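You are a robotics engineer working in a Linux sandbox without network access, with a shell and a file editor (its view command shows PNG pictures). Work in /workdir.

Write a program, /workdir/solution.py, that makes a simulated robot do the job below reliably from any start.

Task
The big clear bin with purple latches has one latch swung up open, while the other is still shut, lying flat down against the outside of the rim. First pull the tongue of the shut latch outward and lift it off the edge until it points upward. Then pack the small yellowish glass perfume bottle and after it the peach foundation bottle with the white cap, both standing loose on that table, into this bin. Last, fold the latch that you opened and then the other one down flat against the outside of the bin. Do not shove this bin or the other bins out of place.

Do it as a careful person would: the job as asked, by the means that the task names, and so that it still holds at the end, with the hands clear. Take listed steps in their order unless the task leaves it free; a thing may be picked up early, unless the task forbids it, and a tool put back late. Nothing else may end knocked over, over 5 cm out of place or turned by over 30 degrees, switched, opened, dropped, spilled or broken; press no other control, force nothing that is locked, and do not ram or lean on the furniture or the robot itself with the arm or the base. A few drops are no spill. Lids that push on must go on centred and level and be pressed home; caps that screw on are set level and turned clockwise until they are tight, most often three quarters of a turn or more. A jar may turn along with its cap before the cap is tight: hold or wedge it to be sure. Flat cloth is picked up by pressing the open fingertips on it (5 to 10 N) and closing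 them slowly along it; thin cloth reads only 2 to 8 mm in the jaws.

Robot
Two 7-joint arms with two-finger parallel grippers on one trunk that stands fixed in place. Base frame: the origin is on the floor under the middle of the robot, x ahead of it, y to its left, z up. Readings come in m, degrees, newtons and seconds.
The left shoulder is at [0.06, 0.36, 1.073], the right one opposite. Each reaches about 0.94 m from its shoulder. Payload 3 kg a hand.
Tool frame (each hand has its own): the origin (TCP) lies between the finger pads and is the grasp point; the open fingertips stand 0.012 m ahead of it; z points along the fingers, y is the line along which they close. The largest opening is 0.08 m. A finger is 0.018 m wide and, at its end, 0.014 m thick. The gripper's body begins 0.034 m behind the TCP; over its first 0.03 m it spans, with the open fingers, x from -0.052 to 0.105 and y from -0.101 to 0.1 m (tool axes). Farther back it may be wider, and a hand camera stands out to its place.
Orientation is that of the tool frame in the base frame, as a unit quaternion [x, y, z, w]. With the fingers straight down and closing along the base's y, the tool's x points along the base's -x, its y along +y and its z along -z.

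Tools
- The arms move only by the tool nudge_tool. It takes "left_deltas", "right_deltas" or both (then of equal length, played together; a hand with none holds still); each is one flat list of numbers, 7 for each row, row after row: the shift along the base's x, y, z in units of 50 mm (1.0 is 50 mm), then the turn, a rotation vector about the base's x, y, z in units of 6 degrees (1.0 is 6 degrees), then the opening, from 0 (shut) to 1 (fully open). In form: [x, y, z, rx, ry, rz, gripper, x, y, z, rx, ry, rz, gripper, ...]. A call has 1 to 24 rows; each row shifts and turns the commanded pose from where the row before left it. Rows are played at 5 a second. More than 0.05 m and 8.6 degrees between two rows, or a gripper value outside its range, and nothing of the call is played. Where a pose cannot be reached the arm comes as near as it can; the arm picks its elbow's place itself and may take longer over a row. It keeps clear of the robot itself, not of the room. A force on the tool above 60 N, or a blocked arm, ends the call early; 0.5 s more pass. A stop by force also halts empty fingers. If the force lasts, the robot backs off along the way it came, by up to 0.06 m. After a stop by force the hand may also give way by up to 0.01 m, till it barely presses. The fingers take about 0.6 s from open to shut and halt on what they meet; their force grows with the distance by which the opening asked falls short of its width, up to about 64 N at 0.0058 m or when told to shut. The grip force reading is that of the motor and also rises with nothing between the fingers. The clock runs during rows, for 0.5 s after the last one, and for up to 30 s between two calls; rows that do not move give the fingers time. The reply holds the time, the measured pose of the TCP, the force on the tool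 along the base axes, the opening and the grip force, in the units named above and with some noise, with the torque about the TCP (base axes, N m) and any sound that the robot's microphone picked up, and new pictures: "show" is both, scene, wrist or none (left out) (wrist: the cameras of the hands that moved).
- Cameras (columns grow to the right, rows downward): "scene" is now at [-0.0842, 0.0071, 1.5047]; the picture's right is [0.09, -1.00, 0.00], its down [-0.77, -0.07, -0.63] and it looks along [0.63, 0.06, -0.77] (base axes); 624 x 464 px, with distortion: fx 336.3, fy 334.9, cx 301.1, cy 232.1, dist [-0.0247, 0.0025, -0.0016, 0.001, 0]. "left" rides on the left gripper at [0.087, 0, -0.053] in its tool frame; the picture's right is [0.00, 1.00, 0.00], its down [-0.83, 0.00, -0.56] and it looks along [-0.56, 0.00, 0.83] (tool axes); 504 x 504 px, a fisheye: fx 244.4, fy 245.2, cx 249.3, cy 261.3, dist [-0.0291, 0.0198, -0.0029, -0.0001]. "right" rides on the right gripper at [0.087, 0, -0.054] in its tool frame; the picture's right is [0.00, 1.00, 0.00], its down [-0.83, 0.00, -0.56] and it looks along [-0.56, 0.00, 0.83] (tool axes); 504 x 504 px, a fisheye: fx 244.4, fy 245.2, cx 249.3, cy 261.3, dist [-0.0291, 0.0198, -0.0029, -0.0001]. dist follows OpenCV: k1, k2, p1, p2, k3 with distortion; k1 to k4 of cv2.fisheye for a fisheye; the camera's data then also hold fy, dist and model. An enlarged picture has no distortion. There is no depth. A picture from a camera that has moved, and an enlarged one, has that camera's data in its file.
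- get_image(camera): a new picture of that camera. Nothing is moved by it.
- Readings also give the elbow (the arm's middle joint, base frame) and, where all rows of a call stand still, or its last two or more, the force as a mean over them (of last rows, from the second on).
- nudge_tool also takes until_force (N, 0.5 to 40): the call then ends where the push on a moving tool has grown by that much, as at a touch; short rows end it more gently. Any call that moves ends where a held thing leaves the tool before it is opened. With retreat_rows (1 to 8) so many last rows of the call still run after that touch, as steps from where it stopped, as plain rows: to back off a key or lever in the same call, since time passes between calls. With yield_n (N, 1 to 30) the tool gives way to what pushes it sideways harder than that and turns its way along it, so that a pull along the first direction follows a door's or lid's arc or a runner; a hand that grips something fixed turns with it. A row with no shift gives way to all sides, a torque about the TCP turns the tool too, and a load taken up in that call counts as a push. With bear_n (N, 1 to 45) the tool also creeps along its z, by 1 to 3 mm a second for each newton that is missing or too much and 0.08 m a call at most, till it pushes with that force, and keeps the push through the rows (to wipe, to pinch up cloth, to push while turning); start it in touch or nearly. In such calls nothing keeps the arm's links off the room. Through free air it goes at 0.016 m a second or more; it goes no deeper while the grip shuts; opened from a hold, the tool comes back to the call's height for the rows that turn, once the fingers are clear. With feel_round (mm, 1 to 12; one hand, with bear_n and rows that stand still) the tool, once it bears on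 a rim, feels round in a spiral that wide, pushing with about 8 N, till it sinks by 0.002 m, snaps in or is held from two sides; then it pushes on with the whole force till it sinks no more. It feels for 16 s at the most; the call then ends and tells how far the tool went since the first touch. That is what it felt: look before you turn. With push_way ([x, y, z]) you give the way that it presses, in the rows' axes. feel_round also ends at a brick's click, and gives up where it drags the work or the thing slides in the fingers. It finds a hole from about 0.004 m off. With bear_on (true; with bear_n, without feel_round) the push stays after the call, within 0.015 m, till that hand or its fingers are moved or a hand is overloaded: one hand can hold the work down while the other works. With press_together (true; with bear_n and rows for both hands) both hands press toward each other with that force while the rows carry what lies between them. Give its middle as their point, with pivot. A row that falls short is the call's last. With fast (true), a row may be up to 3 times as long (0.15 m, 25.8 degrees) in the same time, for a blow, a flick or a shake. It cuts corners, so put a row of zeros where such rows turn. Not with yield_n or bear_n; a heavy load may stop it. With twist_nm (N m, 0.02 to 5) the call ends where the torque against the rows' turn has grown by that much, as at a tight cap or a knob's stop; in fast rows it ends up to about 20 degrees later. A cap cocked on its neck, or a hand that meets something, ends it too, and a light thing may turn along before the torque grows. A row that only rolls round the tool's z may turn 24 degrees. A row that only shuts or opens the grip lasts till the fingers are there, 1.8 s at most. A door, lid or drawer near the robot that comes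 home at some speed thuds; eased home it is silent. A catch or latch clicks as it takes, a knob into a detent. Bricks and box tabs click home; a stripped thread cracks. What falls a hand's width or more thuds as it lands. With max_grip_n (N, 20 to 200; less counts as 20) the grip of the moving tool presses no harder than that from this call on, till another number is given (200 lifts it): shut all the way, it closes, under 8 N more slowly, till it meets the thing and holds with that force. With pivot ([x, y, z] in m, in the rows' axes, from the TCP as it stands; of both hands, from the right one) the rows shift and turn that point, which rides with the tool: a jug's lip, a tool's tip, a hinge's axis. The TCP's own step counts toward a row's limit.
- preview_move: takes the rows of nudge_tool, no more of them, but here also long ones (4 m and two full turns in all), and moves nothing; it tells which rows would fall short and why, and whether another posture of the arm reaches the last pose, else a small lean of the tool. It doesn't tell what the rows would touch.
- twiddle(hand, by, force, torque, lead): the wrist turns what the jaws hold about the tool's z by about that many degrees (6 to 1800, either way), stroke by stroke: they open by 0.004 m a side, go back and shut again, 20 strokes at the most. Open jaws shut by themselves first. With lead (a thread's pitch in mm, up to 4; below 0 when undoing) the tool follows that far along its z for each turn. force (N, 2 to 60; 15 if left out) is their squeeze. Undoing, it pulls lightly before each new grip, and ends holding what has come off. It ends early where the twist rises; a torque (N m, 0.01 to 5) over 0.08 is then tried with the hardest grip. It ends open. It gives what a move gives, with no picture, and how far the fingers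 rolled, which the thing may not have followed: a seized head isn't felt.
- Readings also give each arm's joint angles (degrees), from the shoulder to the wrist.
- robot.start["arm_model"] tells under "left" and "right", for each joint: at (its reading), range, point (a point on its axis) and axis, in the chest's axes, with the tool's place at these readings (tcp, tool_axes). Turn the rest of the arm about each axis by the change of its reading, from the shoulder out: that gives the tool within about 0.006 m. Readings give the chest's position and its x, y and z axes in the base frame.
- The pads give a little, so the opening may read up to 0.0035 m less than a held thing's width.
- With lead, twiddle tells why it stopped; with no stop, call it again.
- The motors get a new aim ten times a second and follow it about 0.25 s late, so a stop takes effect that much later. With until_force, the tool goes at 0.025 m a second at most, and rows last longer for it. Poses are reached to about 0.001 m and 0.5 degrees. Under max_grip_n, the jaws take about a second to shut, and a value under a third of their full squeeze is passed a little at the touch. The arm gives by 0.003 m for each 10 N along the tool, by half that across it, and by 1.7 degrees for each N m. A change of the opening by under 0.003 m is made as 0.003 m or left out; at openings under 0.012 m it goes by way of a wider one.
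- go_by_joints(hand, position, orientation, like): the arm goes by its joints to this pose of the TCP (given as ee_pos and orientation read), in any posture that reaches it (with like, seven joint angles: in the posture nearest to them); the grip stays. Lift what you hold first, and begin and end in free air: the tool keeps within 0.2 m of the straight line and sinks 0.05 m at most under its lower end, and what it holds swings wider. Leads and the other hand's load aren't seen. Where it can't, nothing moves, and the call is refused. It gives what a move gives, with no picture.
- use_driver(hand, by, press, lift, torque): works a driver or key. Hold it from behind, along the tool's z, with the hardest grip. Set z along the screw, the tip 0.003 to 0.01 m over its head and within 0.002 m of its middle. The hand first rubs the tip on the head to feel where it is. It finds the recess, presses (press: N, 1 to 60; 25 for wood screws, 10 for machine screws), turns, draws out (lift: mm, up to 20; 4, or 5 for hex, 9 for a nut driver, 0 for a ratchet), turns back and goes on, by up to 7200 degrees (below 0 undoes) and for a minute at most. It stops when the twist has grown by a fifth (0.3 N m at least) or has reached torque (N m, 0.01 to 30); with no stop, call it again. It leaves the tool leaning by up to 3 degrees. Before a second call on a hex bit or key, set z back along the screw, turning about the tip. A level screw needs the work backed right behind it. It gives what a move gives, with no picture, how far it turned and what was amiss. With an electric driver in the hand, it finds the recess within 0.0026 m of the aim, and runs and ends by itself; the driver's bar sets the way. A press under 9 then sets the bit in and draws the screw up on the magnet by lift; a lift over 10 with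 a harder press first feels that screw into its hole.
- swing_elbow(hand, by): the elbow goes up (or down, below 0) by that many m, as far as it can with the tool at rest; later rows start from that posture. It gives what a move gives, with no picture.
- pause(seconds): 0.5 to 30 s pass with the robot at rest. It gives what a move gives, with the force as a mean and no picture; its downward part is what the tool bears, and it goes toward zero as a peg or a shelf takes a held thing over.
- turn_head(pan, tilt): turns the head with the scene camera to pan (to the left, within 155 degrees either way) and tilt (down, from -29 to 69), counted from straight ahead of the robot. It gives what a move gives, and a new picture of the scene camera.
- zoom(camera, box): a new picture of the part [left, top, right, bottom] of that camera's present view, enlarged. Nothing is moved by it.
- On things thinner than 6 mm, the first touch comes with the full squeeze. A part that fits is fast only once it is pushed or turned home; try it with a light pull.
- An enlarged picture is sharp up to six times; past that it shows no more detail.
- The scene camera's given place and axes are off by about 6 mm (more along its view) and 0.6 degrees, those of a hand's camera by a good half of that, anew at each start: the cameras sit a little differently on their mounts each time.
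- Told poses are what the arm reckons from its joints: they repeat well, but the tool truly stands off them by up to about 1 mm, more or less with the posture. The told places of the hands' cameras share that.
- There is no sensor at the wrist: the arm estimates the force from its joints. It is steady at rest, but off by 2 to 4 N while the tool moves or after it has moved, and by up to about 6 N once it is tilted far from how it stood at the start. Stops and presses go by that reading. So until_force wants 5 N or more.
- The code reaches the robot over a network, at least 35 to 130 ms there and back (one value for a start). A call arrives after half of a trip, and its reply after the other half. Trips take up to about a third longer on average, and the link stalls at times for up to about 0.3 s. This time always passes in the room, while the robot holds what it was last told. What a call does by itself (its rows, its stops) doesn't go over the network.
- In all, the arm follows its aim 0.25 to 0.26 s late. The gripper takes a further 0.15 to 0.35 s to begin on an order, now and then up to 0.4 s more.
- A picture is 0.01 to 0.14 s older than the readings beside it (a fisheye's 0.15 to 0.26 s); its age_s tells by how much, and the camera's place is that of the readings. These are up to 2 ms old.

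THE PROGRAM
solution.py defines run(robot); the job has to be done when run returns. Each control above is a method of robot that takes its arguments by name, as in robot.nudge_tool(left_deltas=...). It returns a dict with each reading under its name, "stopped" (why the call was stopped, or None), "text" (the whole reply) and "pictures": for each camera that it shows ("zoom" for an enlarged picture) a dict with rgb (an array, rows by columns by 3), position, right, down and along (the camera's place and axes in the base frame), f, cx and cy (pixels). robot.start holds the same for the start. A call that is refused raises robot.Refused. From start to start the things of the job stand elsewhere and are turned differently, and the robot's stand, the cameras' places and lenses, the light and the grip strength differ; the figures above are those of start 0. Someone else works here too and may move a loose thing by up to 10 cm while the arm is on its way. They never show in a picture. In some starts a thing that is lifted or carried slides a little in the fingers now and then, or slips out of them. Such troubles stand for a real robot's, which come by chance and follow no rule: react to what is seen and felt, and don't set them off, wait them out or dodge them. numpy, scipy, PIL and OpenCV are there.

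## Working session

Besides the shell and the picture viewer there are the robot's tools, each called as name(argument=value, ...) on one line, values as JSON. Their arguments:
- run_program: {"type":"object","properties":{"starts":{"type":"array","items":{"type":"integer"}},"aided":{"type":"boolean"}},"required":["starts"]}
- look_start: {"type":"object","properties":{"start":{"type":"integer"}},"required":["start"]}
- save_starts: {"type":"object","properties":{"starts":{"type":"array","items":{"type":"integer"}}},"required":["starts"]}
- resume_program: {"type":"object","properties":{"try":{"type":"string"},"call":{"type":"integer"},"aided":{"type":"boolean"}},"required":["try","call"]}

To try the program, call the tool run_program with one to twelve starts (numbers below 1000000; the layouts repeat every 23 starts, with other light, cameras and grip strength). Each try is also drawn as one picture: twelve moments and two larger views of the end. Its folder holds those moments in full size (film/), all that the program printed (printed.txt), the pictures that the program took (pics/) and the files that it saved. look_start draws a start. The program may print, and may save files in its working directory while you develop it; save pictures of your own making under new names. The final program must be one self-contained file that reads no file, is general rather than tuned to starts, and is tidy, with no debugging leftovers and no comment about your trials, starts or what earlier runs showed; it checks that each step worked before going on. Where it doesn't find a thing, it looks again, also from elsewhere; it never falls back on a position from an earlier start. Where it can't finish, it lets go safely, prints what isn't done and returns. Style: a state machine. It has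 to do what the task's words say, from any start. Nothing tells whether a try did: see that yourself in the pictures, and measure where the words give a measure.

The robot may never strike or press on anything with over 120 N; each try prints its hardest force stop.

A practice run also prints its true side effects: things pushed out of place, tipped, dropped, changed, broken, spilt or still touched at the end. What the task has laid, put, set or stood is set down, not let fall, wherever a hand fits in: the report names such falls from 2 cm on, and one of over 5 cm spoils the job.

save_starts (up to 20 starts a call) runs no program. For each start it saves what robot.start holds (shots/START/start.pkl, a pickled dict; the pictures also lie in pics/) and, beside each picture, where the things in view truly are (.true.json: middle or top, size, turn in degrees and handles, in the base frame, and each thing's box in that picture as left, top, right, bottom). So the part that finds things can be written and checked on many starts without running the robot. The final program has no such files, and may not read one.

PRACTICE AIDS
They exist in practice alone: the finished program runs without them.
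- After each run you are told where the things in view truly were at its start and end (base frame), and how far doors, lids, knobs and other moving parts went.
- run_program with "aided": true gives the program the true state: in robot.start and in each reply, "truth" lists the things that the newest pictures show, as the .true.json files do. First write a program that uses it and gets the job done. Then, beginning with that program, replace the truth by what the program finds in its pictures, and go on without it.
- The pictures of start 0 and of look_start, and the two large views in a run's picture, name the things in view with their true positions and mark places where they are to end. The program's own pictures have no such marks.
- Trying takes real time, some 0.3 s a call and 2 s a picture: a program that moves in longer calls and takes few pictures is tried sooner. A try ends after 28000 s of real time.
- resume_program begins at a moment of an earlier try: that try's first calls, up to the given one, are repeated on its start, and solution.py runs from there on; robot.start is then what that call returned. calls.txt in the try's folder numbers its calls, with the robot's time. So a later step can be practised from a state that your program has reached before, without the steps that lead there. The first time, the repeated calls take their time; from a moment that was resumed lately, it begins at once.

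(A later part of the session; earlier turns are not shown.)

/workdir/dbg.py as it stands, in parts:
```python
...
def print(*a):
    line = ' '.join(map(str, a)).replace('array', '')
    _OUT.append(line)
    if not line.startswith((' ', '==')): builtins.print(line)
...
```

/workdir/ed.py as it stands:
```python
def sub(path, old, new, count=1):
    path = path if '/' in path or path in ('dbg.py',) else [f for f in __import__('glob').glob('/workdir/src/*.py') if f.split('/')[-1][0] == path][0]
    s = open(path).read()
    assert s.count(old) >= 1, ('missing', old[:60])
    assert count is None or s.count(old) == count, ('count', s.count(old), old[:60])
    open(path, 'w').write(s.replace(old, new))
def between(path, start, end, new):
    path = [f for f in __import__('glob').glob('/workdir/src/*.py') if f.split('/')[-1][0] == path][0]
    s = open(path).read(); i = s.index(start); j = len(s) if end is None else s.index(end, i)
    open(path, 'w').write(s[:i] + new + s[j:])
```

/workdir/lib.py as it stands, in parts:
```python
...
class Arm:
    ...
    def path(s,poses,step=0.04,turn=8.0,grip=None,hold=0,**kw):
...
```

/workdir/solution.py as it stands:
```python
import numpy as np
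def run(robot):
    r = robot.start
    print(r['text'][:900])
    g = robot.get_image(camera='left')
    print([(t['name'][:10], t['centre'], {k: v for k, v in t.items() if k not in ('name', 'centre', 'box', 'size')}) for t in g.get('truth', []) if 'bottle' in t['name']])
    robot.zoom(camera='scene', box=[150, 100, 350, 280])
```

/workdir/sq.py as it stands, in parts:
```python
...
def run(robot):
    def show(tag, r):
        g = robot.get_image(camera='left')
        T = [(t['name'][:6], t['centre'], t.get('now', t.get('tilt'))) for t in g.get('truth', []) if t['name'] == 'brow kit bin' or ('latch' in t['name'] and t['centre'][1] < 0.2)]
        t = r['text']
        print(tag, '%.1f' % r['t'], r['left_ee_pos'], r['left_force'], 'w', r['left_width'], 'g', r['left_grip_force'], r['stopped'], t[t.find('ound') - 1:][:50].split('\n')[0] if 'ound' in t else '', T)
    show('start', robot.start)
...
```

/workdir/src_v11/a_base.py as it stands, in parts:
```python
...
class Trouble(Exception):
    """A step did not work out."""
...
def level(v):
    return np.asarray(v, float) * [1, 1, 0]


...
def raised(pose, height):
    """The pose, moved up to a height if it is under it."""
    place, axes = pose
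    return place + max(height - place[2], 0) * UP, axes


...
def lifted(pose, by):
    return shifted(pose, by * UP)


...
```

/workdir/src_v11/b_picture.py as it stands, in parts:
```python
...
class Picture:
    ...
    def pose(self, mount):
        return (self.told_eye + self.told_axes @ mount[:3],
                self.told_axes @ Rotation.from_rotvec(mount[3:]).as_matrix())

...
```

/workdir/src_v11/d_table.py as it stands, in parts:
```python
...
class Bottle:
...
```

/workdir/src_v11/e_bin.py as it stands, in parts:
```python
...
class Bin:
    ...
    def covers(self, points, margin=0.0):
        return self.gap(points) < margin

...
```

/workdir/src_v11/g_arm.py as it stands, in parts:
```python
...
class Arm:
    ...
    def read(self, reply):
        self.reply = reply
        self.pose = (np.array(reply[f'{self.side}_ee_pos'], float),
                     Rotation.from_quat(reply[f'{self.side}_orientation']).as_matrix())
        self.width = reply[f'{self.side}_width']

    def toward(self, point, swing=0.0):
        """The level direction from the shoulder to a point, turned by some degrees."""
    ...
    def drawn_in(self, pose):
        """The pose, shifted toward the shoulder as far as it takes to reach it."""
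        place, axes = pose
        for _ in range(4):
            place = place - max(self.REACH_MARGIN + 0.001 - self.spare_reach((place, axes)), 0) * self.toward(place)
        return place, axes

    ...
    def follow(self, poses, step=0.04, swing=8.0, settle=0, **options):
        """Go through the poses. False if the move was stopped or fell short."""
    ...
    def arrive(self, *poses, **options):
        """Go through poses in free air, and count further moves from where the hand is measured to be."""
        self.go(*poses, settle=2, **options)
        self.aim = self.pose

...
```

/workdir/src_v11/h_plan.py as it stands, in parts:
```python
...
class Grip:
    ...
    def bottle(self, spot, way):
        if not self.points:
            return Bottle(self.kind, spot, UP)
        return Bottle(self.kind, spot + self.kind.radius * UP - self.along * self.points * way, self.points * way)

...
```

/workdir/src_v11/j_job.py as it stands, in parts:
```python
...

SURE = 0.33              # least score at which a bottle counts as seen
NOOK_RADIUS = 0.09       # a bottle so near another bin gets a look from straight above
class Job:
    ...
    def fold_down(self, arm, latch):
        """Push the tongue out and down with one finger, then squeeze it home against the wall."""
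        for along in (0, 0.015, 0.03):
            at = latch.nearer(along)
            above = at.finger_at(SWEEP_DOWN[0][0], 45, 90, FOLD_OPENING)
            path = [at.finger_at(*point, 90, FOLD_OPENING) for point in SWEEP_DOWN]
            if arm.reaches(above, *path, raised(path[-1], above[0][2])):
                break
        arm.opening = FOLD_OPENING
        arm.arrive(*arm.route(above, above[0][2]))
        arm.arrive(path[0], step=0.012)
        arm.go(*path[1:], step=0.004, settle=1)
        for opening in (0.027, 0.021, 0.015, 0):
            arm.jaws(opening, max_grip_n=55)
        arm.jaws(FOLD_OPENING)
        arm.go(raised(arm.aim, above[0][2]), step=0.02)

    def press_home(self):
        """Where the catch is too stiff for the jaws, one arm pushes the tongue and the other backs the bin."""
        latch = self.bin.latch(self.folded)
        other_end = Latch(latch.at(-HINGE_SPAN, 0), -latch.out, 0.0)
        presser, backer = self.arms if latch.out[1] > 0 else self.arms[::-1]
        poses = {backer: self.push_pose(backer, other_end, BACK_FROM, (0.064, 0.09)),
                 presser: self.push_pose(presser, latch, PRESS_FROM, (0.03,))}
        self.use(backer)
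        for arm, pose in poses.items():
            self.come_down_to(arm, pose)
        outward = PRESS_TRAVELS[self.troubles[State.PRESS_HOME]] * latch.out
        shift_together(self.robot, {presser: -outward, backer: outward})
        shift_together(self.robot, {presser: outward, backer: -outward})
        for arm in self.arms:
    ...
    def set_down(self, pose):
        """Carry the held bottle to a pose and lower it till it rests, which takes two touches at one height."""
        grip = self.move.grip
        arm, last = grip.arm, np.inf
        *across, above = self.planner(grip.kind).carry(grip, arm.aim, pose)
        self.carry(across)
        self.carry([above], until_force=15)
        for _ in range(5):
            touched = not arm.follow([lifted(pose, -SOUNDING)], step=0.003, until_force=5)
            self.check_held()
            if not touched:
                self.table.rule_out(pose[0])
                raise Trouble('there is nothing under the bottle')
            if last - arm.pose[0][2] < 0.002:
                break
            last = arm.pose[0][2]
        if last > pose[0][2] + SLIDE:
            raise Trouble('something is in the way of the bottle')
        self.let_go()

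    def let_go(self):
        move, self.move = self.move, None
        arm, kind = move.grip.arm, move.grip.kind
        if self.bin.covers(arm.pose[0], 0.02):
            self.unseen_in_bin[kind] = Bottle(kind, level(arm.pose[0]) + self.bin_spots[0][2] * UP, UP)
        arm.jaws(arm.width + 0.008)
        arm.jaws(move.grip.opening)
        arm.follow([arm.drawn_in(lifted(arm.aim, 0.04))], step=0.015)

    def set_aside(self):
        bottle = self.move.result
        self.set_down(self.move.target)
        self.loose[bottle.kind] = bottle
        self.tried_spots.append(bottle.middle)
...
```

View /workdir/v/b1.png

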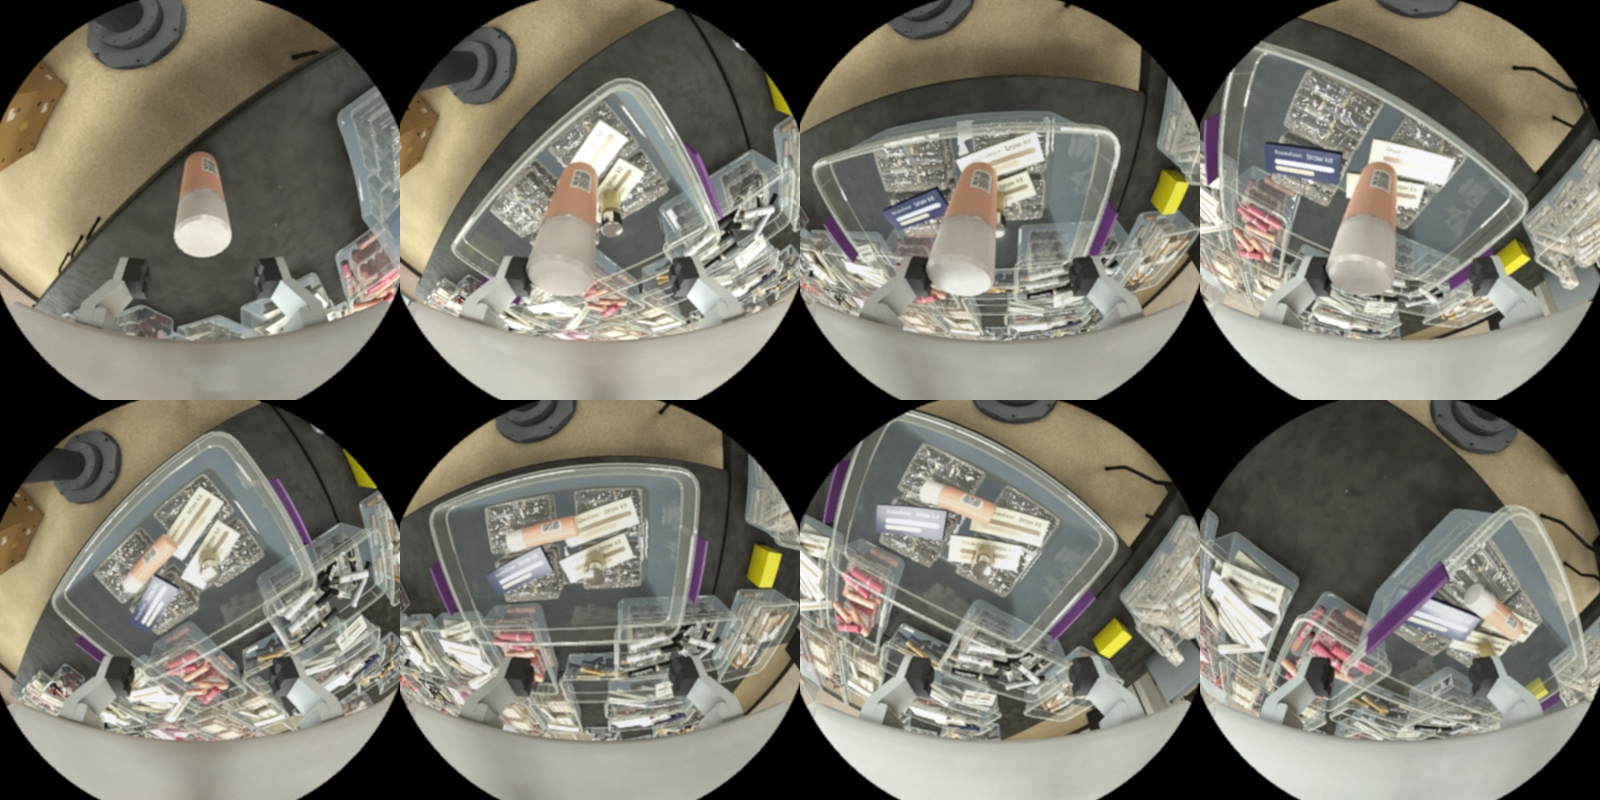

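```bash
cd /workdir && cat > pr_head.py <<'EOF'
import numpy as np
class P:
    def __init__(s, robot, names): s.robot = robot; s.o = robot.start['left_width']; s.names = names; s.show('start', robot.start)
    def show(s, tag, r):
        g = s.robot.get_image(camera='left')
        T = [(t['name'][:6], t['centre'], t.get('now', t.get('tilt'))) for t in g.get('truth', []) if any(n in t['name'] for n in s.names)]
        t = r['text']; s.r = r
        print(tag, '%.1f' % r['t'], r['left_ee_pos'], r['left_force'], 'w', r['left_width'], 'g', r['left_grip_force'], str(r['stopped'])[:20], t[t.find('ound') - 1:][:30].split('\n')[0] if 'ound' in t else '', T)
    def jaws(s, o, **k):
        s.o = o; s.show('jaws %.3f' % o, s.robot.nudge_tool(left_deltas=([0] * 6 + [o / 0.08]) * 3, **k))
    def move(s, mm, n=1, rot=(0, 0, 0), settle=2, **k):
        row = [v / 50 / n for v in mm] + [v / 6 / n for v in rot] + [s.o / 0.08]
        s.show('move %s %s' % (mm, rot), s.robot.nudge_tool(left_deltas=row * n + ([0] * 6 + [s.o / 0.08]) * settle, **k))
EOF
cat pr_head.py - > solution.py <<'EOF'
def run(robot):
    p = P(robot, ['peach foundation'])
    p.jaws(0.0434); p.jaws(0.06)
    p.move((0, 0, 8)); p.move((0, 0, -8), 3)
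    for i in range(6): p.move((0, 0, -2))
    p.move((0, 0, 12), 3)
    p.move((0, 0, 12), 3)
EOF
```

```text
(no output)
```

resume_program(try="077_start458120", call=234, aided=true)

```text
start 458120: the program ran to its end; ended at 345 s after 25 calls; force stops 0; side effects: none; picture: runs/083_start458120/film.png
truly, at the start (base frame, m): purple bin latch middle [0.702, 0.042, 0.902], turned to 0.0 degrees (shut 0.0, open 180.0); slim perfume bottle middle [0.564, -0.287, 0.778], turned -63.0 degrees; brow kit bin middle [0.711, 0.23, 0.823], turned -3.0 degrees; peach foundation bottle middle [0.545, -0.097, 0.792], turned -14.0 degrees; purple bin latch middle [0.72, 0.418, 0.919], turned to 180.0 degrees (shut 0.0, open 180.0)
truly, at the end (base frame, m): purple bin latch middle [0.704, 0.045, 0.918], turned to 180.0 degrees (shut 0.0, open 180.0); slim perfume bottle middle [0.741, 0.285, 0.83], turned 10.0 degrees; brow kit bin middle [0.711, 0.233, 0.823], turned -2.0 degrees; peach foundation bottle middle [0.668, 0.288, 0.844], turned 30.0 degrees; purple bin latch middle [0.719, 0.421, 0.918], turned to 180.0 degrees (shut 0.0, open 180.0); cream brow kit middle [0.674, 0.298, 0.779], turned 105.0 degrees; cream brow kit middle [0.744, 0.285, 0.779], turned 109.0 degrees; mascara bag middle [0.661, 0.317, 0.755], turned 88.0 degrees; mascara bag middle [0.77, 0.313, 0.755], turned 88.0 degrees; mascara bag middle [0.655, 0.151, 0.791], turned 84.0 degrees; navy brow kit middle [0.739, 0.136, 0.815], turned 106.0 degrees; mascara bag middle [0.761, 0.145, 0.791], turned 88.0 degrees; mascara bag middle [0.654, 0.152, 0.755], turned 87.0 degrees; mascara bag middle [0.762, 0.147, 0.755], turned 88.0 degrees; silver mascara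 middle [0.894, 0.394, 0.853], turned 17.0 degrees; silver mascara middle [0.939, 0.389, 0.853], turned 60.0 degrees
truly, parts that move: purple bin latch turns from 0 (shut) to 180 (open) degrees: 0 at the start, 0 to 0 on the way, 0 at the end; purple bin latch turns from 0 (shut) to 180 (open) degrees: 180 at the start, 180 to 180 on the way, 180 at the end; purple bin latch turns from 0 (shut) to 180 (open) degrees: 180 at the start, 180 to 180 on the way, 180 at the end; purple bin latch turns from 0 (shut) to 180 (open) degrees: 180 at the start, 180 to 180 on the way, 180 at the end
start 326.5 [0.6721, 0.2987, 0.9022] [-0.2, 1.0, 0.6] w 0.0354 g 24.7 stopped in row 3 (le  [('peach ', [0.67, 0.3, 0.844], 1)]
jaws 0.043 328.1 [0.6722, 0.2988, 0.9023] [-0.2, 0.5, 0.8] w 0.0433 g 0.1 None  [('peach ', [0.669, 0.297, 0.844], 2)]
jaws 0.060 329.9 [0.6723, 0.2988, 0.9024] [-0.3, 0.7, 0.4] w 0.0603 g 0.0 None  [('peach ', [0.669, 0.291, 0.845], 4)]
move (0, 0, 8) (0, 0, 0) 331.2 [0.6723, 0.2986, 0.9097] [0.0, -0.3, -0.6] w 0.0603 g 0.1 None  [('peach ', [0.668, 0.288, 0.851], 1)]
move (0, 0, -8) (0, 0, 0) 333.0 [0.6723, 0.2977, 0.9027] [-0.3, 0.8, 1.2] w 0.0603 g 0.1 None  [('peach ', [0.668, 0.287, 0.844], 1)]
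move (0, 0, -2) (0, 0, 0) 334.4 [0.6724, 0.2984, 0.9016] [-0.2, -0.2, 3.1] w 0.0603 g 0.0 None  [('peach ', [0.668, 0.288, 0.842], 1)]
move (0, 0, -2) (0, 0, 0) 335.8 [0.6725, 0.2982, 0.9003] [0.1, 1.0, 4.9] w 0.0603 g 0.0 None  [('peach ', [0.668, 0.287, 0.842], 1)]
move (0, 0, -2) (0, 0, 0) 337.1 [0.6722, 0.2977, 0.8996] [0.4, 1.3, 7.1] w 0.0603 g 0.1 None  [('peach ', [0.668, 0.287, 0.841], 1)]
move (0, 0, -2) (0, 0, 0) 338.5 [0.6718, 0.2976, 0.8942] [-1.1, 0.5, 1.6] w 0.0603 g 0.1 None  [('peach ', [0.668, 0.288, 0.844], 0)]
move (0, 0, -2) (0, 0, 0) 339.8 [0.6719, 0.2978, 0.8923] [-1.2, 0.3, 1.1] w 0.0603 g 0.0 None  [('peach ', [0.668, 0.288, 0.844], 0)]
move (0, 0, -2) (0, 0, 0) 341.2 [0.6718, 0.2978, 0.8901] [-0.9, 0.7, 0.8] w 0.0603 g 0.1 None  [('peach ', [0.668, 0.288, 0.844], 0)]
move (0, 0, 12) (0, 0, 0) 343.0 [0.6716, 0.2977, 0.9023] [-1.4, 1.3, 1.3] w 0.0603 g 0.0 None  [('peach ', [0.668, 0.288, 0.844], 0)]
move (0, 0, 12) (0, 0, 0) 344.8 [0.6719, 0.298, 0.914] [-0.5, 0.9, -0.7] w 0.0603 g 0.1 None  [('peach ', [0.668, 0.288, 0.844], 0)]
```

```bash
cd /workdir && cat > solution.py <<'EOF'
import numpy as np
def run(robot):
    def nud(rows, **k): return robot.nudge_tool(left_deltas=[float(v) for r in rows for v in r], **k)
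    def truth(name):
        g = robot.get_image(camera='left')
        return [t for t in g['truth'] if name in t['name']][0]
    def to(r, p, o, n=4):
        d = (np.array(p) - r['left_ee_pos']) / 0.05 / n
        return nud([[*d, 0, 0, 0, o / 0.08]] * n + [[0] * 6 + [o / 0.08]] * 2)
    def jaws(o, **k): return nud([[0] * 6 + [o / 0.08]] * 3, **k)
    r = jaws(0.0434)
    r = to(r, np.array(r['left_ee_pos']) - [0, 0, 0.012], 0.0434)
    r = jaws(0.06)
    for name, depths in (('peach foundation', [*np.arange(26, 7, -3), *np.arange(7, -7.1, -0.7)]), ('slim perfume', [*np.arange(30, 18, -1.0), 15, 12, 9, *np.arange(7, -7.1, -1)])):
        t = truth(name)
        r = to(r, [*r['left_ee_pos'][:2], 0.94], 0.06)
        r = to(r, [*t['centre'][:2], 0.94], 0.06)
        home = np.array(t['centre'])
        out = []
        for d in depths:
            p = np.array([t['centre'][0], home[1], t['foot_top_z'][1] - d / 1000])
            r = to(r, p, 0.06)
            r = jaws(0, max_grip_n=35); w = r['left_width']
            r = jaws(w + 0.008); r = jaws(0.06)
            t = truth(name)
            off = (t['centre'][1] - r['left_ee_pos'][1]) * 1000
            out.append('%.1f:w%.0f,%.0f' % ((t['foot_top_z'][1] - r['left_ee_pos'][2]) * 1000, w * 1000, off))
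            if abs(off) > 5:
                r = to(r, p - [0, 0, 0.012], 0.06); t = truth(name)
            if t['tilt'] > 20: break
        print(name, ' '.join(out))
EOF
```

```text
(no output)
```

resume_program(try="077_start458120", call=234, aided=true)

```text
start 458120: the program ran to its end; ended at 763 s after 321 calls; force stops 0; side effects: none; picture: runs/084_start458120/film.png
truly, at the start (base frame, m): purple bin latch middle [0.702, 0.042, 0.902], turned to 0.0 degrees (shut 0.0, open 180.0); slim perfume bottle middle [0.564, -0.287, 0.778], turned -63.0 degrees; brow kit bin middle [0.711, 0.23, 0.823], turned -3.0 degrees; peach foundation bottle middle [0.545, -0.097, 0.792], turned -14.0 degrees; purple bin latch middle [0.72, 0.418, 0.919], turned to 180.0 degrees (shut 0.0, open 180.0)
truly, at the end (base frame, m): purple bin latch middle [0.704, 0.045, 0.918], turned to 180.0 degrees (shut 0.0, open 180.0); slim perfume bottle middle [0.742, 0.285, 0.83], turned 13.0 degrees; brow kit bin middle [0.712, 0.233, 0.823], turned -2.0 degrees; peach foundation bottle middle [0.672, 0.287, 0.844], turned 40.0 degrees; purple bin latch middle [0.719, 0.421, 0.918], turned to 180.0 degrees (shut 0.0, open 180.0); cream brow kit middle [0.744, 0.285, 0.779], turned 109.0 degrees; cream brow kit middle [0.677, 0.3, 0.779], turned 106.0 degrees; mascara bag middle [0.77, 0.313, 0.755], turned 88.0 degrees; mascara bag middle [0.661, 0.318, 0.755], turned 88.0 degrees; navy brow kit middle [0.739, 0.136, 0.815], turned 106.0 degrees; mascara bag middle [0.762, 0.145, 0.791], turned 88.0 degrees; mascara bag middle [0.655, 0.151, 0.791], turned 84.0 degrees; mascara bag middle [0.763, 0.147, 0.755], turned 88.0 degrees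; silver mascara middle [0.894, 0.394, 0.853], turned 17.0 degrees; mascara bag middle [0.654, 0.153, 0.755], turned 87.0 degrees; silver mascara middle [0.939, 0.389, 0.853], turned 60.0 degrees
truly, parts that move: purple bin latch turns from 0 (shut) to 180 (open) degrees: 0 at the start, 0 to 0 on the way, 0 at the end; purple bin latch turns from 0 (shut) to 180 (open) degrees: 180 at the start, 180 to 180 on the way, 180 at the end; purple bin latch turns from 0 (shut) to 180 (open) degrees: 180 at the start, 180 to 180 on the way, 180 at the end; purple bin latch turns from 0 (shut) to 180 (open) degrees: 180 at the start, 180 to 180 on the way, 180 at the end
peach foundation 22.8:w35,-1 22.9:w34,-1 19.2:w34,0 17.3:w34,0 14.5:w34,-0 11.1:w34,-1 7.8:w34,-1 6.7:w34,-2 6.7:w34,-3 5.8:w34,-4 4.9:w34,-4 3.7:w34,-4 3.7:w33,-3 2.6:w34,-4 2.3:w34,-4 1.4:w34,-5 1.2:w34,-4 0.1:w34,-5 -1.3:w33,-6 -1.2:w33,-6 -1.9:w33,-6 -2.9:w33,-6 -3.7:w33,-6 -4.5:w33,-6 -4.9:w33,-6 -5.7:w33,-6 -6.4:w33,-6 -7.2:w33,-6
slim perfume 28.7:w36,-0 29.0:w36,-0 28.2:w36,-0 27.1:w35,0 26.3:w35,0 25.5:w35,1 23.3:w35,1 23.3:w35,1 21.8:w35,-0 21.2:w35,1 20.2:w35,1 19.3:w35,1 14.1:w34,-0 12.6:w34,0 9.0:w33,0 6.7:w33,1 5.8:w33,-0 5.5:w33,-0 3.5:w32,-0 3.5:w32,-0 1.5:w32,0 1.4:w32,0 0.4:w32,0 -0.6:w32,0 -2.0:w31,1 -3.2:w31,-0 -4.3:w31,-0 -5.0:w31,-1 -6.2:w31,0 -7.1:w30,0
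```

```bash
cd /workdir && python3 - <<'EOF'
from ed import *
sub('g', """        self.width = reply[f'{self.side}_width']
""", """        self.width = reply[f'{self.side}_width']
        self.load = -reply[f'{self.side}_force'][2]
""")
sub('j', """SURE = 0.33 """, """# A thin edge may stay caught on a pad when the jaws open. A stroke down along it frees it.
FREEING_STROKE = 0.013
BIN_LOAD = 6             # N; less than a hand bears when an end of the bin hangs on it

SURE = 0.33 """)
sub('j', """        arm.arrive(path[0], step=0.012)
        arm.go(*path[1:], step=0.004, settle=1)
        for opening in (0.027, 0.021, 0.015, 0):
            arm.jaws(opening, max_grip_n=55)
        arm.jaws(FOLD_OPENING)
        arm.go(raised(arm.aim, above[0][2]), step=0.02)
""", """        arm.arrive(path[0], step=0.012)
        tare = arm.load
        arm.go(*path[1:], step=0.004, settle=1)
        for opening in (0.027, 0.021, 0.015, 0):
            arm.jaws(opening, max_grip_n=55)
        self.let_go_of_latch(arm, tare)
        arm.go(raised(arm.aim, above[0][2]), step=0.02)

    @staticmethod
    def let_go_of_latch(arm, tare):
        \"\"\"Open the jaws, and make sure by a short lift that the bin does not hang on a finger.\"\"\"
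        squeezing = arm.aim
        for opening in FOLD_OPENING + np.array([0, 0.01, 0.016]):
            arm.jaws(opening)
            arm.follow([lifted(squeezing, 0.008)], step=0.008, settle=2)
            if arm.load - tare < BIN_LOAD:
                return
            arm.follow([lifted(squeezing, -FREEING_STROKE)], step=0.003, settle=2)
        raise Trouble('the latch stays caught on a finger')
""")
sub('j', """            raise Trouble('something is in the way of the bottle')
        self.let_go()

    def let_go(self):
        move, self.move = self.move, None
        arm, kind = move.grip.arm, move.grip.kind
        if self.bin.covers(arm.pose[0], 0.02):
            self.unseen_in_bin[kind] = Bottle(kind, level(arm.pose[0]) + self.bin_spots[0][2] * UP, UP)
        arm.jaws(arm.width + 0.008)
        arm.jaws(move.grip.opening)
        arm.follow([arm.drawn_in(lifted(arm.aim, 0.04))], step=0.015)
""", """            raise Trouble('something is in the way of the bottle')
        self.let_go(slid=last - pose[0][2])

    def let_go(self, slid=0.0):
        \"\"\"Open the jaws and lift them off the bottle. One that has slid in them may be caught by its edge.\"\"\"
        move, self.move = self.move, None
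        arm, kind = move.grip.arm, move.grip.kind
        if self.bin.covers(arm.pose[0], 0.02):
            self.unseen_in_bin[kind] = Bottle(kind, level(arm.pose[0]) + self.bin_spots[0][2] * UP, UP)
        clear = arm.drawn_in(lifted(arm.aim, 0.04))
        arm.jaws(arm.width + 0.008)
        if slid > 0.004:
            arm.follow([lifted(arm.aim, -min(2 * slid, FREEING_STROKE))], step=0.003, settle=1, until_force=18)
        arm.jaws(move.grip.opening)
        arm.follow([clear], step=0.015)
""")
EOF
cat resume3.py; cat > resume4.py <<'EOF'


def run(robot):
    job = Job.__new__(Job)
    arm = Arm.__new__(Arm); arm.robot, arm.side, arm.mount = robot, 'left', None
    arm.read(robot.start); arm.aim = arm.pose; arm.opening = arm.width
    fo = Arm.follow
    def fo_(self, poses, **k):
        r = fo(self, poses, **k)
        g = robot.get_image(camera='left')
        print(r, self.pose[0], self.reply['left_force'], self.width, [(t['name'][:6], t['centre'], t.get('now', t.get('tilt'))) for t in g.get('truth', []) if t['name'] == 'brow kit bin' or ('latch' in t['name'] and t['centre'][1] < 0.2)])
        return r
    Arm.follow = fo_
    for opening in (0.027, 0.021, 0.015, 0):
        robot.nudge_tool(left_deltas=([0] * 6 + [opening / 0.08]) * 3, max_grip_n=55) if opening else arm.jaws(0, max_grip_n=55)
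    job.let_go_of_latch(arm, 0.0)
    arm.go(lifted(arm.aim, 0.06), step=0.02)
EOF
cat src/*.py resume4.py > solution.py
```

```text
def _resume():
    def next_step(self):
        self.opened = True
        return State.FIND_CARTONS if self.to_pack() else State.DONE
    Job.next_step = next_step
    init = Job.__init__
    def init_(self, robot):
        s, states = pickle.load(open(f'/workdir/runs/{FROM}/states.pkl', 'rb'))
        robot.start.setdefault('arm_model', s['arm_model'])
        robot.start['pictures'] = {c: robot.get_image(camera=c)['pictures'][c] for c in ('scene', 'left', 'right')}
        now = dict(robot.start)
        init(self, robot)
        for arm in self.arms:
            arm.read(now); robot.start[arm.side + '_joint angles'] = s[arm.side + '_joint angles']
        self.bin = Bin([Latch(*l) for l in states[-1][1]])
        if PACKED: self.packed = {PERFUME: Bottle(PERFUME, *states[-1][6][PERFUME.name])}
    Job.__init__ = init_
_resume()
```

resume_program(try="077_start297615", call=334, aided=true)

```text
start 297615: the program ran to its end; ended at 473 s after 11 calls; force stops 0; side effects: none; picture: runs/085_start297615/film.png
truly, at the start (base frame, m): purple bin latch middle [0.722, 0.104, 0.914], turned to 0.0 degrees (shut 0.0, open 180.0); slim perfume bottle middle [0.836, -0.3, 0.791], turned -16.0 degrees; brow kit bin middle [0.718, 0.292, 0.836], turned 1.0 degrees; peach foundation bottle middle [0.671, -0.248, 0.805], turned 68.0 degrees; purple bin latch middle [0.713, 0.48, 0.931], turned to 180.0 degrees (shut 0.0, open 180.0)
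truly, at the end (base frame, m): purple bin latch middle [0.724, 0.1, 0.914], turned to 0.0 degrees (shut 0.0, open 180.0); slim perfume bottle middle [0.741, 0.342, 0.843], turned -4.0 degrees; brow kit bin middle [0.718, 0.288, 0.836], turned 2.0 degrees; peach foundation bottle middle [0.668, 0.338, 0.857], turned -120.0 degrees; purple bin latch middle [0.713, 0.476, 0.931], turned to 180.0 degrees (shut 0.0, open 180.0); navy brow kit middle [0.752, 0.194, 0.828], turned 110.0 degrees; mascara bag middle [0.774, 0.204, 0.804], turned 92.0 degrees; mascara bag middle [0.668, 0.203, 0.804], turned 89.0 degrees; blush lip balm middle [0.904, 0.159, 0.838], turned -4.0 degrees; mascara bag middle [0.775, 0.206, 0.768], turned 92.0 degrees; mascara bag middle [0.666, 0.204, 0.768], turned 91.0 degrees; blush lip balm middle [0.931, 0.131, 0.838], turned 166.0 degrees; peach lip balm middle [0.883, 0.153, 0.759], turned 1.0 degrees; lip balm bag middle [0.939, 0.133, 0.809], turned 3.0 degrees; peach lip balm middle [0.965, 0.152, 0.838], turned 9.0 degrees; cream brow kit middle [0.747, 0.342, 0.792], turned 113.0 degrees
truly, parts that move: purple bin latch turns from 0 (shut) to 180 (open) degrees: 0 at the start, 0 to 0 on the way, 0 at the end; purple bin latch turns from 0 (shut) to 180 (open) degrees: 180 at the start, 180 to 180 on the way, 180 at the end; purple bin latch turns from 0 (shut) to 180 (open) degrees: 2.4 at the start, 2.4 to 2.4 on the way, 2.4 at the end; purple bin latch turns from 0 (shut) to 180 (open) degrees: 180 at the start, 180 to 180 on the way, 180 at the end; purple bin latch turns from 0 (shut) to 180 (open) degrees: 2.4 at the start, 2.4 to 2.4 on the way, 2.4 at the end; purple bin latch turns from 0 (shut) to 180 (open) degrees: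 180 at the start, 180 to 180 on the way, 180 at the end; purple bin latch turns from 0 (shut) to 180 (open) degrees: 2.4 at the start, 2.4 to 2.4 on the way, 2.4 at the end; purple bin latch turns from 0 (shut) to 180 (open) degrees: 2.4 at the start, 0.9 to 2.4 on the way, 0.9 at the end
True [0.723  0.1126 0.9069] [3.3, -2.1, -3.2] 0.0166 [('purple', [0.723, 0.107, 0.914], 0.9), ('brow k', [0.718, 0.295, 0.836], 0)]
True [0.7229 0.113  0.9076] [0.8, 2.2, 0.6] 0.0344 [('purple', [0.724, 0.1, 0.914], 0.0), ('brow k', [0.718, 0.288, 0.836], 0)]
True [0.7232 0.1135 0.9161] [0.9, 1.5, -2.4] 0.0344 [('purple', [0.724, 0.1, 0.914], 0.0), ('brow k', [0.718, 0.288, 0.836], 0)]
True [0.7234 0.1136 0.976 ] [2.5, 1.3, -1.1] 0.0344 [('purple', [0.724, 0.1, 0.914], 0.0), ('brow k', [0.718, 0.288, 0.836], 0)]
```

```bash
cd /workdir && sed -n 330,343p runs/077_start297615/calls.txt; for r in 078 079 080 081; do ls -d runs/${r}_*; head -3 runs/${r}_*/printed.txt | cut -c1-150; done
```

```text
330 452.7 s nudge_tool
331 454.3 s nudge_tool
332 457.2 s nudge_tool
333 458.4 s nudge_tool
334 459.9 s nudge_tool
335 461.5 s nudge_tool
336 461.6 s preview_move
337 462.8 s nudge_tool
338 467.4 s nudge_tool
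339 467.5 s get_image
340 467.6 s preview_move
341 469.0 s nudge_tool
342 470.2 s nudge_tool
343 470.3 s get_image
runs/078_start297615
start 451.1 [0.7231, 0.1132, 0.9078] [0.3, -1.2, -1.6] w 0.0344 g 0.2 None  [('purple', [0.723, 0.104, 0.915], 22.9), ('brow k', [0.717, 0.296, 0.836]
0.027 452.8 [0.7232, 0.1132, 0.9078] [0.2, -1.4, -1.7] w 0.0274 g 0.4 None  [('purple', [0.723, 0.106, 0.914], 14.8), ('brow k', [0.717, 0.296, 0.836]
0.021 454.5 [0.723, 0.1122, 0.9075] [1.2, -3.2, -2.2] w 0.0218 g 1.5 None  [('purple', [0.723, 0.106, 0.914], 11.0), ('brow k', [0.717, 0.296, 0.836],
runs/079_start297615
start 458.4 [0.7232, 0.1137, 0.9071] [0.6, 3.4, -4.4] w 0.017 g 27.8 None  [('purple', [0.723, 0.108, 0.914], 2.5), ('brow k', [0.718, 0.296, 0.836], 
runs/080_start297615
start 459.9 [0.7236, 0.1129, 0.9069] [1.5, 0.3, -6.0] w 0.034 g 0.0 None  [('purple', [0.724, 0.098, 0.914], 2.4), ('brow k', [0.718, 0.287, 0.836], 0
runs/081_start297615
start 459.9 [0.7236, 0.1129, 0.9069] [1.5, 0.3, -6.0] w 0.034 g 0.0 None  [('purple', [0.724, 0.098, 0.914], 2.4), ('brow k', [0.718, 0.287, 0.836], 0
up4 461.7 [0.7237, 0.1132, 0.9086] [-0.3, 1.6, -13.5] w 0.0337 g 0.0 None  [('purple', [0.724, 0.099, 0.916], 2.4), ('brow k', [0.718, 0.287, 0.836], 
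up4 463.2 [0.7235, 0.1134, 0.9123] [2.8, 2.7, -14.8] w 0.0337 g 0.1 None  [('purple', [0.724, 0.099, 0.92], 2.5), ('brow k', [0.718, 0.286, 0.838], 1)
```

```bash
cd /workdir && python3 - <<'EOF'
s = open('resume4.py').read()
s = s.replace("""    for opening in (0.027, 0.021, 0.015, 0):
        robot.nudge_tool(left_deltas=([0] * 6 + [opening / 0.08]) * 3, max_grip_n=55) if opening else arm.jaws(0, max_grip_n=55)
""", """    if arm.width < 0.03: arm.jaws(0, max_grip_n=55)
""")
open('resume4.py', 'w').write(s)
EOF
cat src/*.py resume4.py > solution.py
```

```text
(no output)
```

resume_program(try="077_start297615", call=334, aided=true)

```text
start 297615: the program ran to its end; ended at 471 s after 12 calls; force stops 0; side effects: none; picture: runs/086_start297615/film.png
truly, at the start (base frame, m): purple bin latch middle [0.722, 0.104, 0.914], turned to 0.0 degrees (shut 0.0, open 180.0); slim perfume bottle middle [0.836, -0.3, 0.791], turned -16.0 degrees; brow kit bin middle [0.718, 0.292, 0.836], turned 1.0 degrees; peach foundation bottle middle [0.671, -0.248, 0.805], turned 68.0 degrees; purple bin latch middle [0.713, 0.48, 0.931], turned to 180.0 degrees (shut 0.0, open 180.0)
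truly, at the end (base frame, m): purple bin latch middle [0.724, 0.098, 0.914], turned to 0.0 degrees (shut 0.0, open 180.0); slim perfume bottle middle [0.741, 0.342, 0.843], turned -4.0 degrees; brow kit bin middle [0.718, 0.286, 0.836], turned 2.0 degrees; peach foundation bottle middle [0.669, 0.338, 0.857], turned -120.0 degrees; purple bin latch middle [0.713, 0.474, 0.931], turned to 179.9 degrees (shut 0.0, open 180.0); navy brow kit middle [0.753, 0.194, 0.828], turned 110.0 degrees; mascara bag middle [0.774, 0.205, 0.804], turned 92.0 degrees; mascara bag middle [0.668, 0.202, 0.804], turned 89.0 degrees; blush lip balm middle [0.904, 0.159, 0.838], turned -4.0 degrees; mascara bag middle [0.775, 0.206, 0.768], turned 92.0 degrees; mascara bag middle [0.667, 0.204, 0.768], turned 91.0 degrees; blush lip balm middle [0.931, 0.131, 0.838], turned 166.0 degrees; peach lip balm middle [0.883, 0.153, 0.759], turned 1.0 degrees; lip balm bag middle [0.939, 0.133, 0.809], turned 3.0 degrees; peach lip balm middle [0.965, 0.152, 0.838], turned 9.0 degrees; cream brow kit middle [0.748, 0.342, 0.792], turned 113.0 degrees
truly, parts that move: purple bin latch turns from 0 (shut) to 180 (open) degrees: 0 at the start, 0 to 0 on the way, 0 at the end; purple bin latch turns from 0 (shut) to 180 (open) degrees: 180 at the start, 180 to 180 on the way, 180 at the end; purple bin latch turns from 0 (shut) to 180 (open) degrees: 2.4 at the start, 2.4 to 2.4 on the way, 2.4 at the end; purple bin latch turns from 0 (shut) to 180 (open) degrees: 180 at the start, 180 to 180 on the way, 180 at the end; purple bin latch turns from 0 (shut) to 180 (open) degrees: 2.4 at the start, 2.4 to 2.4 on the way, 2.4 at the end; purple bin latch turns from 0 (shut) to 180 (open) degrees: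 180 at the start, 180 to 180 on the way, 180 at the end; purple bin latch turns from 0 (shut) to 180 (open) degrees: -0 at the start, -0 to -0 on the way, 0 at the end; purple bin latch turns from 0 (shut) to 180 (open) degrees: 179.9 at the start, 179.9 to 179.9 on the way, 179.9 at the end
True [0.7236 0.1129 0.9069] [1.3, -0.1, -6.1] 0.034 [('purple', [0.724, 0.098, 0.914], 2.4), ('brow k', [0.718, 0.287, 0.836], 0)]
True [0.7236 0.1141 0.9119] [1.2, 4.7, -16.2] 0.0337 [('purple', [0.724, 0.1, 0.919], 2.4), ('brow k', [0.718, 0.287, 0.838], 1)]
True [0.7239 0.1125 0.8977] [3.5, -0.8, 2.6] 0.034 [('purple', [0.724, 0.098, 0.914], -0.0), ('brow k', [0.718, 0.286, 0.836], 0)]
True [0.7235 0.113  0.8951] [1.3, -0.1, 0.5] 0.044 [('purple', [0.724, 0.098, 0.914], 0.0), ('brow k', [0.718, 0.286, 0.836], 0)]
True [0.7237 0.113  0.916 ] [0.2, 2.4, -0.6] 0.044 [('purple', [0.724, 0.098, 0.914], 0.0), ('brow k', [0.718, 0.286, 0.836], 0)]
True [0.7232 0.1134 0.9768] [1.4, 2.0, -1.7] 0.044 [('purple', [0.724, 0.098, 0.914], 0.0), ('brow k', [0.718, 0.286, 0.836], 0)]
```

resume_program(try="077_start297615", call=333, aided=true)

```text
start 297615: the program ran to its end; ended at 466 s after 8 calls; force stops 0; side effects: none; picture: runs/087_start297615/film.png
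truly, at the start (base frame, m): purple bin latch middle [0.722, 0.104, 0.914], turned to 0.0 degrees (shut 0.0, open 180.0); slim perfume bottle middle [0.836, -0.3, 0.791], turned -16.0 degrees; brow kit bin middle [0.718, 0.292, 0.836], turned 1.0 degrees; peach foundation bottle middle [0.671, -0.248, 0.805], turned 68.0 degrees; purple bin latch middle [0.713, 0.48, 0.931], turned to 180.0 degrees (shut 0.0, open 180.0)
truly, at the end (base frame, m): purple bin latch middle [0.723, 0.108, 0.914], turned to 0.0 degrees (shut 0.0, open 180.0); slim perfume bottle middle [0.741, 0.349, 0.843], turned -4.0 degrees; brow kit bin middle [0.718, 0.296, 0.836], turned 2.0 degrees; peach foundation bottle middle [0.668, 0.345, 0.857], turned -120.0 degrees; purple bin latch middle [0.712, 0.484, 0.931], turned to 180.0 degrees (shut 0.0, open 180.0); navy brow kit middle [0.752, 0.201, 0.828], turned 110.0 degrees; mascara bag middle [0.774, 0.211, 0.804], turned 92.0 degrees; mascara bag middle [0.667, 0.209, 0.804], turned 89.0 degrees; blush lip balm middle [0.904, 0.159, 0.838], turned -4.0 degrees; mascara bag middle [0.775, 0.213, 0.768], turned 92.0 degrees; mascara bag middle [0.666, 0.211, 0.768], turned 91.0 degrees; blush lip balm middle [0.931, 0.131, 0.838], turned 166.0 degrees; peach lip balm middle [0.883, 0.153, 0.759], turned 1.0 degrees; lip balm bag middle [0.939, 0.133, 0.809], turned 3.0 degrees; peach lip balm middle [0.965, 0.152, 0.838], turned 9.0 degrees; lip balm bag middle [0.938, 0.133, 0.769], turned 1.0 degrees
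truly, parts that move: purple bin latch turns from 0 (shut) to 180 (open) degrees: 0 at the start, 0 to 0 on the way, 0 at the end; purple bin latch turns from 0 (shut) to 180 (open) degrees: 180 at the start, 180 to 180 on the way, 180 at the end; purple bin latch turns from 0 (shut) to 180 (open) degrees: 22.9 at the start, 0 to 22.9 on the way, 0 at the end; purple bin latch turns from 0 (shut) to 180 (open) degrees: 180 at the start, 180 to 180 on the way, 180 at the end; purple bin latch turns from 0 (shut) to 180 (open) degrees: 180 at the start, 180 to 180 on the way, 180 at the end
True [0.7232 0.1137 0.9071] [0.8, 3.6, -4.7] 0.017 [('purple', [0.723, 0.108, 0.914], 2.4), ('brow k', [0.718, 0.296, 0.836], 0)]
True [0.7233 0.1137 0.9058] [2.1, 1.6, -1.7] 0.034 [('purple', [0.723, 0.108, 0.914], 0.0), ('brow k', [0.718, 0.296, 0.836], 0)]
True [0.7236 0.1128 0.916 ] [3.0, -0.1, -2.8] 0.034 [('purple', [0.723, 0.108, 0.914], 0.0), ('brow k', [0.718, 0.296, 0.836], 0)]
True [0.7232 0.113  0.9758] [1.8, 0.7, -1.6] 0.034 [('purple', [0.723, 0.108, 0.914], 0.0), ('brow k', [0.718, 0.296, 0.836], 0)]
```

```bash
cd /workdir && cat > resume5.py <<'EOF'


def run(robot):
    from types import SimpleNamespace as NS
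    job = Job.__new__(Job)
    arm = Arm.__new__(Arm); arm.robot, arm.side, arm.mount = robot, 'left', None
    arm.read(robot.start); arm.aim = arm.pose; arm.opening = 0
    Arm.drawn_in = lambda self, pose: pose
    fo = Arm.follow
    def fo_(self, poses, **k):
        r = fo(self, poses, **k)
        g = robot.get_image(camera='left')
        print(r, self.pose[0], self.reply['left_force'], self.width, [(t['name'][:6], t['centre'], t.get('now', t.get('tilt'))) for t in g.get('truth', []) if 'peach found' in t['name']])
        return r
    Arm.follow = fo_
    job.bin = NS(covers=lambda *a: False)
    job.move = NS(grip=NS(arm=arm, kind=FOUNDATION, opening=0.06))
    job.let_go(slid=0.018)
EOF
cat src/*.py resume5.py > solution.py
```

```text
(no output)
```

resume_program(try="077_start458120", call=234, aided=true)

```text
start 458120: the program ran to its end; ended at 333 s after 8 calls; force stops 0; side effects: none; picture: runs/088_start458120/film.png
truly, at the start (base frame, m): purple bin latch middle [0.702, 0.042, 0.902], turned to 0.0 degrees (shut 0.0, open 180.0); slim perfume bottle middle [0.564, -0.287, 0.778], turned -63.0 degrees; brow kit bin middle [0.711, 0.23, 0.823], turned -3.0 degrees; peach foundation bottle middle [0.545, -0.097, 0.792], turned -14.0 degrees; purple bin latch middle [0.72, 0.418, 0.919], turned to 180.0 degrees (shut 0.0, open 180.0)
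truly, at the end (base frame, m): purple bin latch middle [0.704, 0.045, 0.918], turned to 180.0 degrees (shut 0.0, open 180.0); slim perfume bottle middle [0.741, 0.285, 0.83], turned 10.0 degrees; brow kit bin middle [0.711, 0.233, 0.823], turned -2.0 degrees; peach foundation bottle middle [0.67, 0.299, 0.844], turned 29.0 degrees; purple bin latch middle [0.719, 0.421, 0.918], turned to 180.0 degrees (shut 0.0, open 180.0); cream brow kit middle [0.674, 0.299, 0.779], turned 105.0 degrees; cream brow kit middle [0.744, 0.285, 0.779], turned 109.0 degrees; mascara bag middle [0.661, 0.317, 0.755], turned 88.0 degrees; mascara bag middle [0.77, 0.313, 0.755], turned 88.0 degrees; mascara bag middle [0.655, 0.151, 0.791], turned 84.0 degrees; navy brow kit middle [0.739, 0.136, 0.815], turned 106.0 degrees; mascara bag middle [0.761, 0.145, 0.791], turned 88.0 degrees; mascara bag middle [0.654, 0.152, 0.755], turned 87.0 degrees; silver mascara middle [0.894, 0.394, 0.853], turned 17.0 degrees; mascara bag middle [0.762, 0.147, 0.755], turned 88.0 degrees; silver mascara middle [0.939, 0.389, 0.853], turned 60.0 degrees
truly, parts that move: purple bin latch turns from 0 (shut) to 180 (open) degrees: 0 at the start, 0 to 0 on the way, 0 at the end; purple bin latch turns from 0 (shut) to 180 (open) degrees: 180 at the start, 180 to 180 on the way, 180 at the end; purple bin latch turns from 0 (shut) to 180 (open) degrees: 180 at the start, 180 to 180 on the way, 180 at the end; purple bin latch turns from 0 (shut) to 180 (open) degrees: 180 at the start, 180 to 180 on the way, 180 at the end
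True [0.6722 0.2988 0.9021] [-0.2, 1.1, 1.5] 0.0433 [('peach ', [0.669, 0.297, 0.844], 2)]
False [0.6737 0.2977 0.8973] [-0.3, 1.9, 3.2] 0.0433 [('peach ', [0.67, 0.299, 0.843], 0)]
True [0.6738 0.2977 0.8976] [-0.3, 2.0, 3.2] 0.0603 [('peach ', [0.67, 0.299, 0.844], 0)]
True [0.6729 0.2985 0.9424] [-0.9, 0.5, -0.3] 0.0603 [('peach ', [0.67, 0.299, 0.844], 0)]
```

```bash
cd /workdir && sed -i "s/print(r, self.pose\[0\], self.reply\['left_force'\], self.width,/print(r, self.reply['stopped'], self.pose[0], self.reply['left_force'], self.width,/" resume5.py && cat src/*.py resume5.py > solution.py
```

```text
(no output)
```

resume_program(try="077_start458120", call=234, aided=true)

```text
start 458120: the program ran to its end; ended at 333 s after 8 calls; force stops 0; side effects: none; picture: runs/089_start458120/film.png
truly, at the start (base frame, m): purple bin latch middle [0.702, 0.042, 0.902], turned to 0.0 degrees (shut 0.0, open 180.0); slim perfume bottle middle [0.564, -0.287, 0.778], turned -63.0 degrees; brow kit bin middle [0.711, 0.23, 0.823], turned -3.0 degrees; peach foundation bottle middle [0.545, -0.097, 0.792], turned -14.0 degrees; purple bin latch middle [0.72, 0.418, 0.919], turned to 180.0 degrees (shut 0.0, open 180.0)
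truly, at the end (base frame, m): purple bin latch middle [0.704, 0.045, 0.918], turned to 180.0 degrees (shut 0.0, open 180.0); slim perfume bottle middle [0.741, 0.285, 0.83], turned 10.0 degrees; brow kit bin middle [0.711, 0.233, 0.823], turned -2.0 degrees; peach foundation bottle middle [0.67, 0.299, 0.844], turned 29.0 degrees; purple bin latch middle [0.719, 0.421, 0.918], turned to 180.0 degrees (shut 0.0, open 180.0); cream brow kit middle [0.674, 0.299, 0.779], turned 105.0 degrees; cream brow kit middle [0.744, 0.285, 0.779], turned 109.0 degrees; mascara bag middle [0.661, 0.317, 0.755], turned 88.0 degrees; mascara bag middle [0.77, 0.313, 0.755], turned 88.0 degrees; mascara bag middle [0.655, 0.151, 0.791], turned 84.0 degrees; navy brow kit middle [0.739, 0.136, 0.815], turned 106.0 degrees; mascara bag middle [0.761, 0.145, 0.791], turned 88.0 degrees; mascara bag middle [0.654, 0.152, 0.755], turned 87.0 degrees; silver mascara middle [0.894, 0.394, 0.853], turned 17.0 degrees; mascara bag middle [0.762, 0.147, 0.755], turned 88.0 degrees; silver mascara middle [0.939, 0.389, 0.853], turned 60.0 degrees
truly, parts that move: purple bin latch turns from 0 (shut) to 180 (open) degrees: 0 at the start, 0 to 0 on the way, 0 at the end; purple bin latch turns from 0 (shut) to 180 (open) degrees: 180 at the start, 180 to 180 on the way, 180 at the end; purple bin latch turns from 0 (shut) to 180 (open) degrees: 180 at the start, 180 to 180 on the way, 180 at the end; purple bin latch turns from 0 (shut) to 180 (open) degrees: 180 at the start, 180 to 180 on the way, 180 at the end
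True None [0.6722 0.2988 0.9021] [-0.2, 1.1, 1.5] 0.0433 [('peach ', [0.669, 0.297, 0.844], 2)]
False stopped in row 6 (left hand): the force on the tool changed by as much as was asked; the commanded pose now lies on the row's line, as far along as the tool got [0.6737 0.2977 0.8973] [-0.3, 1.9, 3.2] 0.0433 [('peach ', [0.67, 0.299, 0.843], 0)]
True None [0.6738 0.2977 0.8976] [-0.3, 2.0, 3.2] 0.0603 [('peach ', [0.67, 0.299, 0.844], 0)]
True None [0.6729 0.2985 0.9425] [-0.9, 0.4, -0.3] 0.0603 [('peach ', [0.67, 0.299, 0.844], 0)]
```

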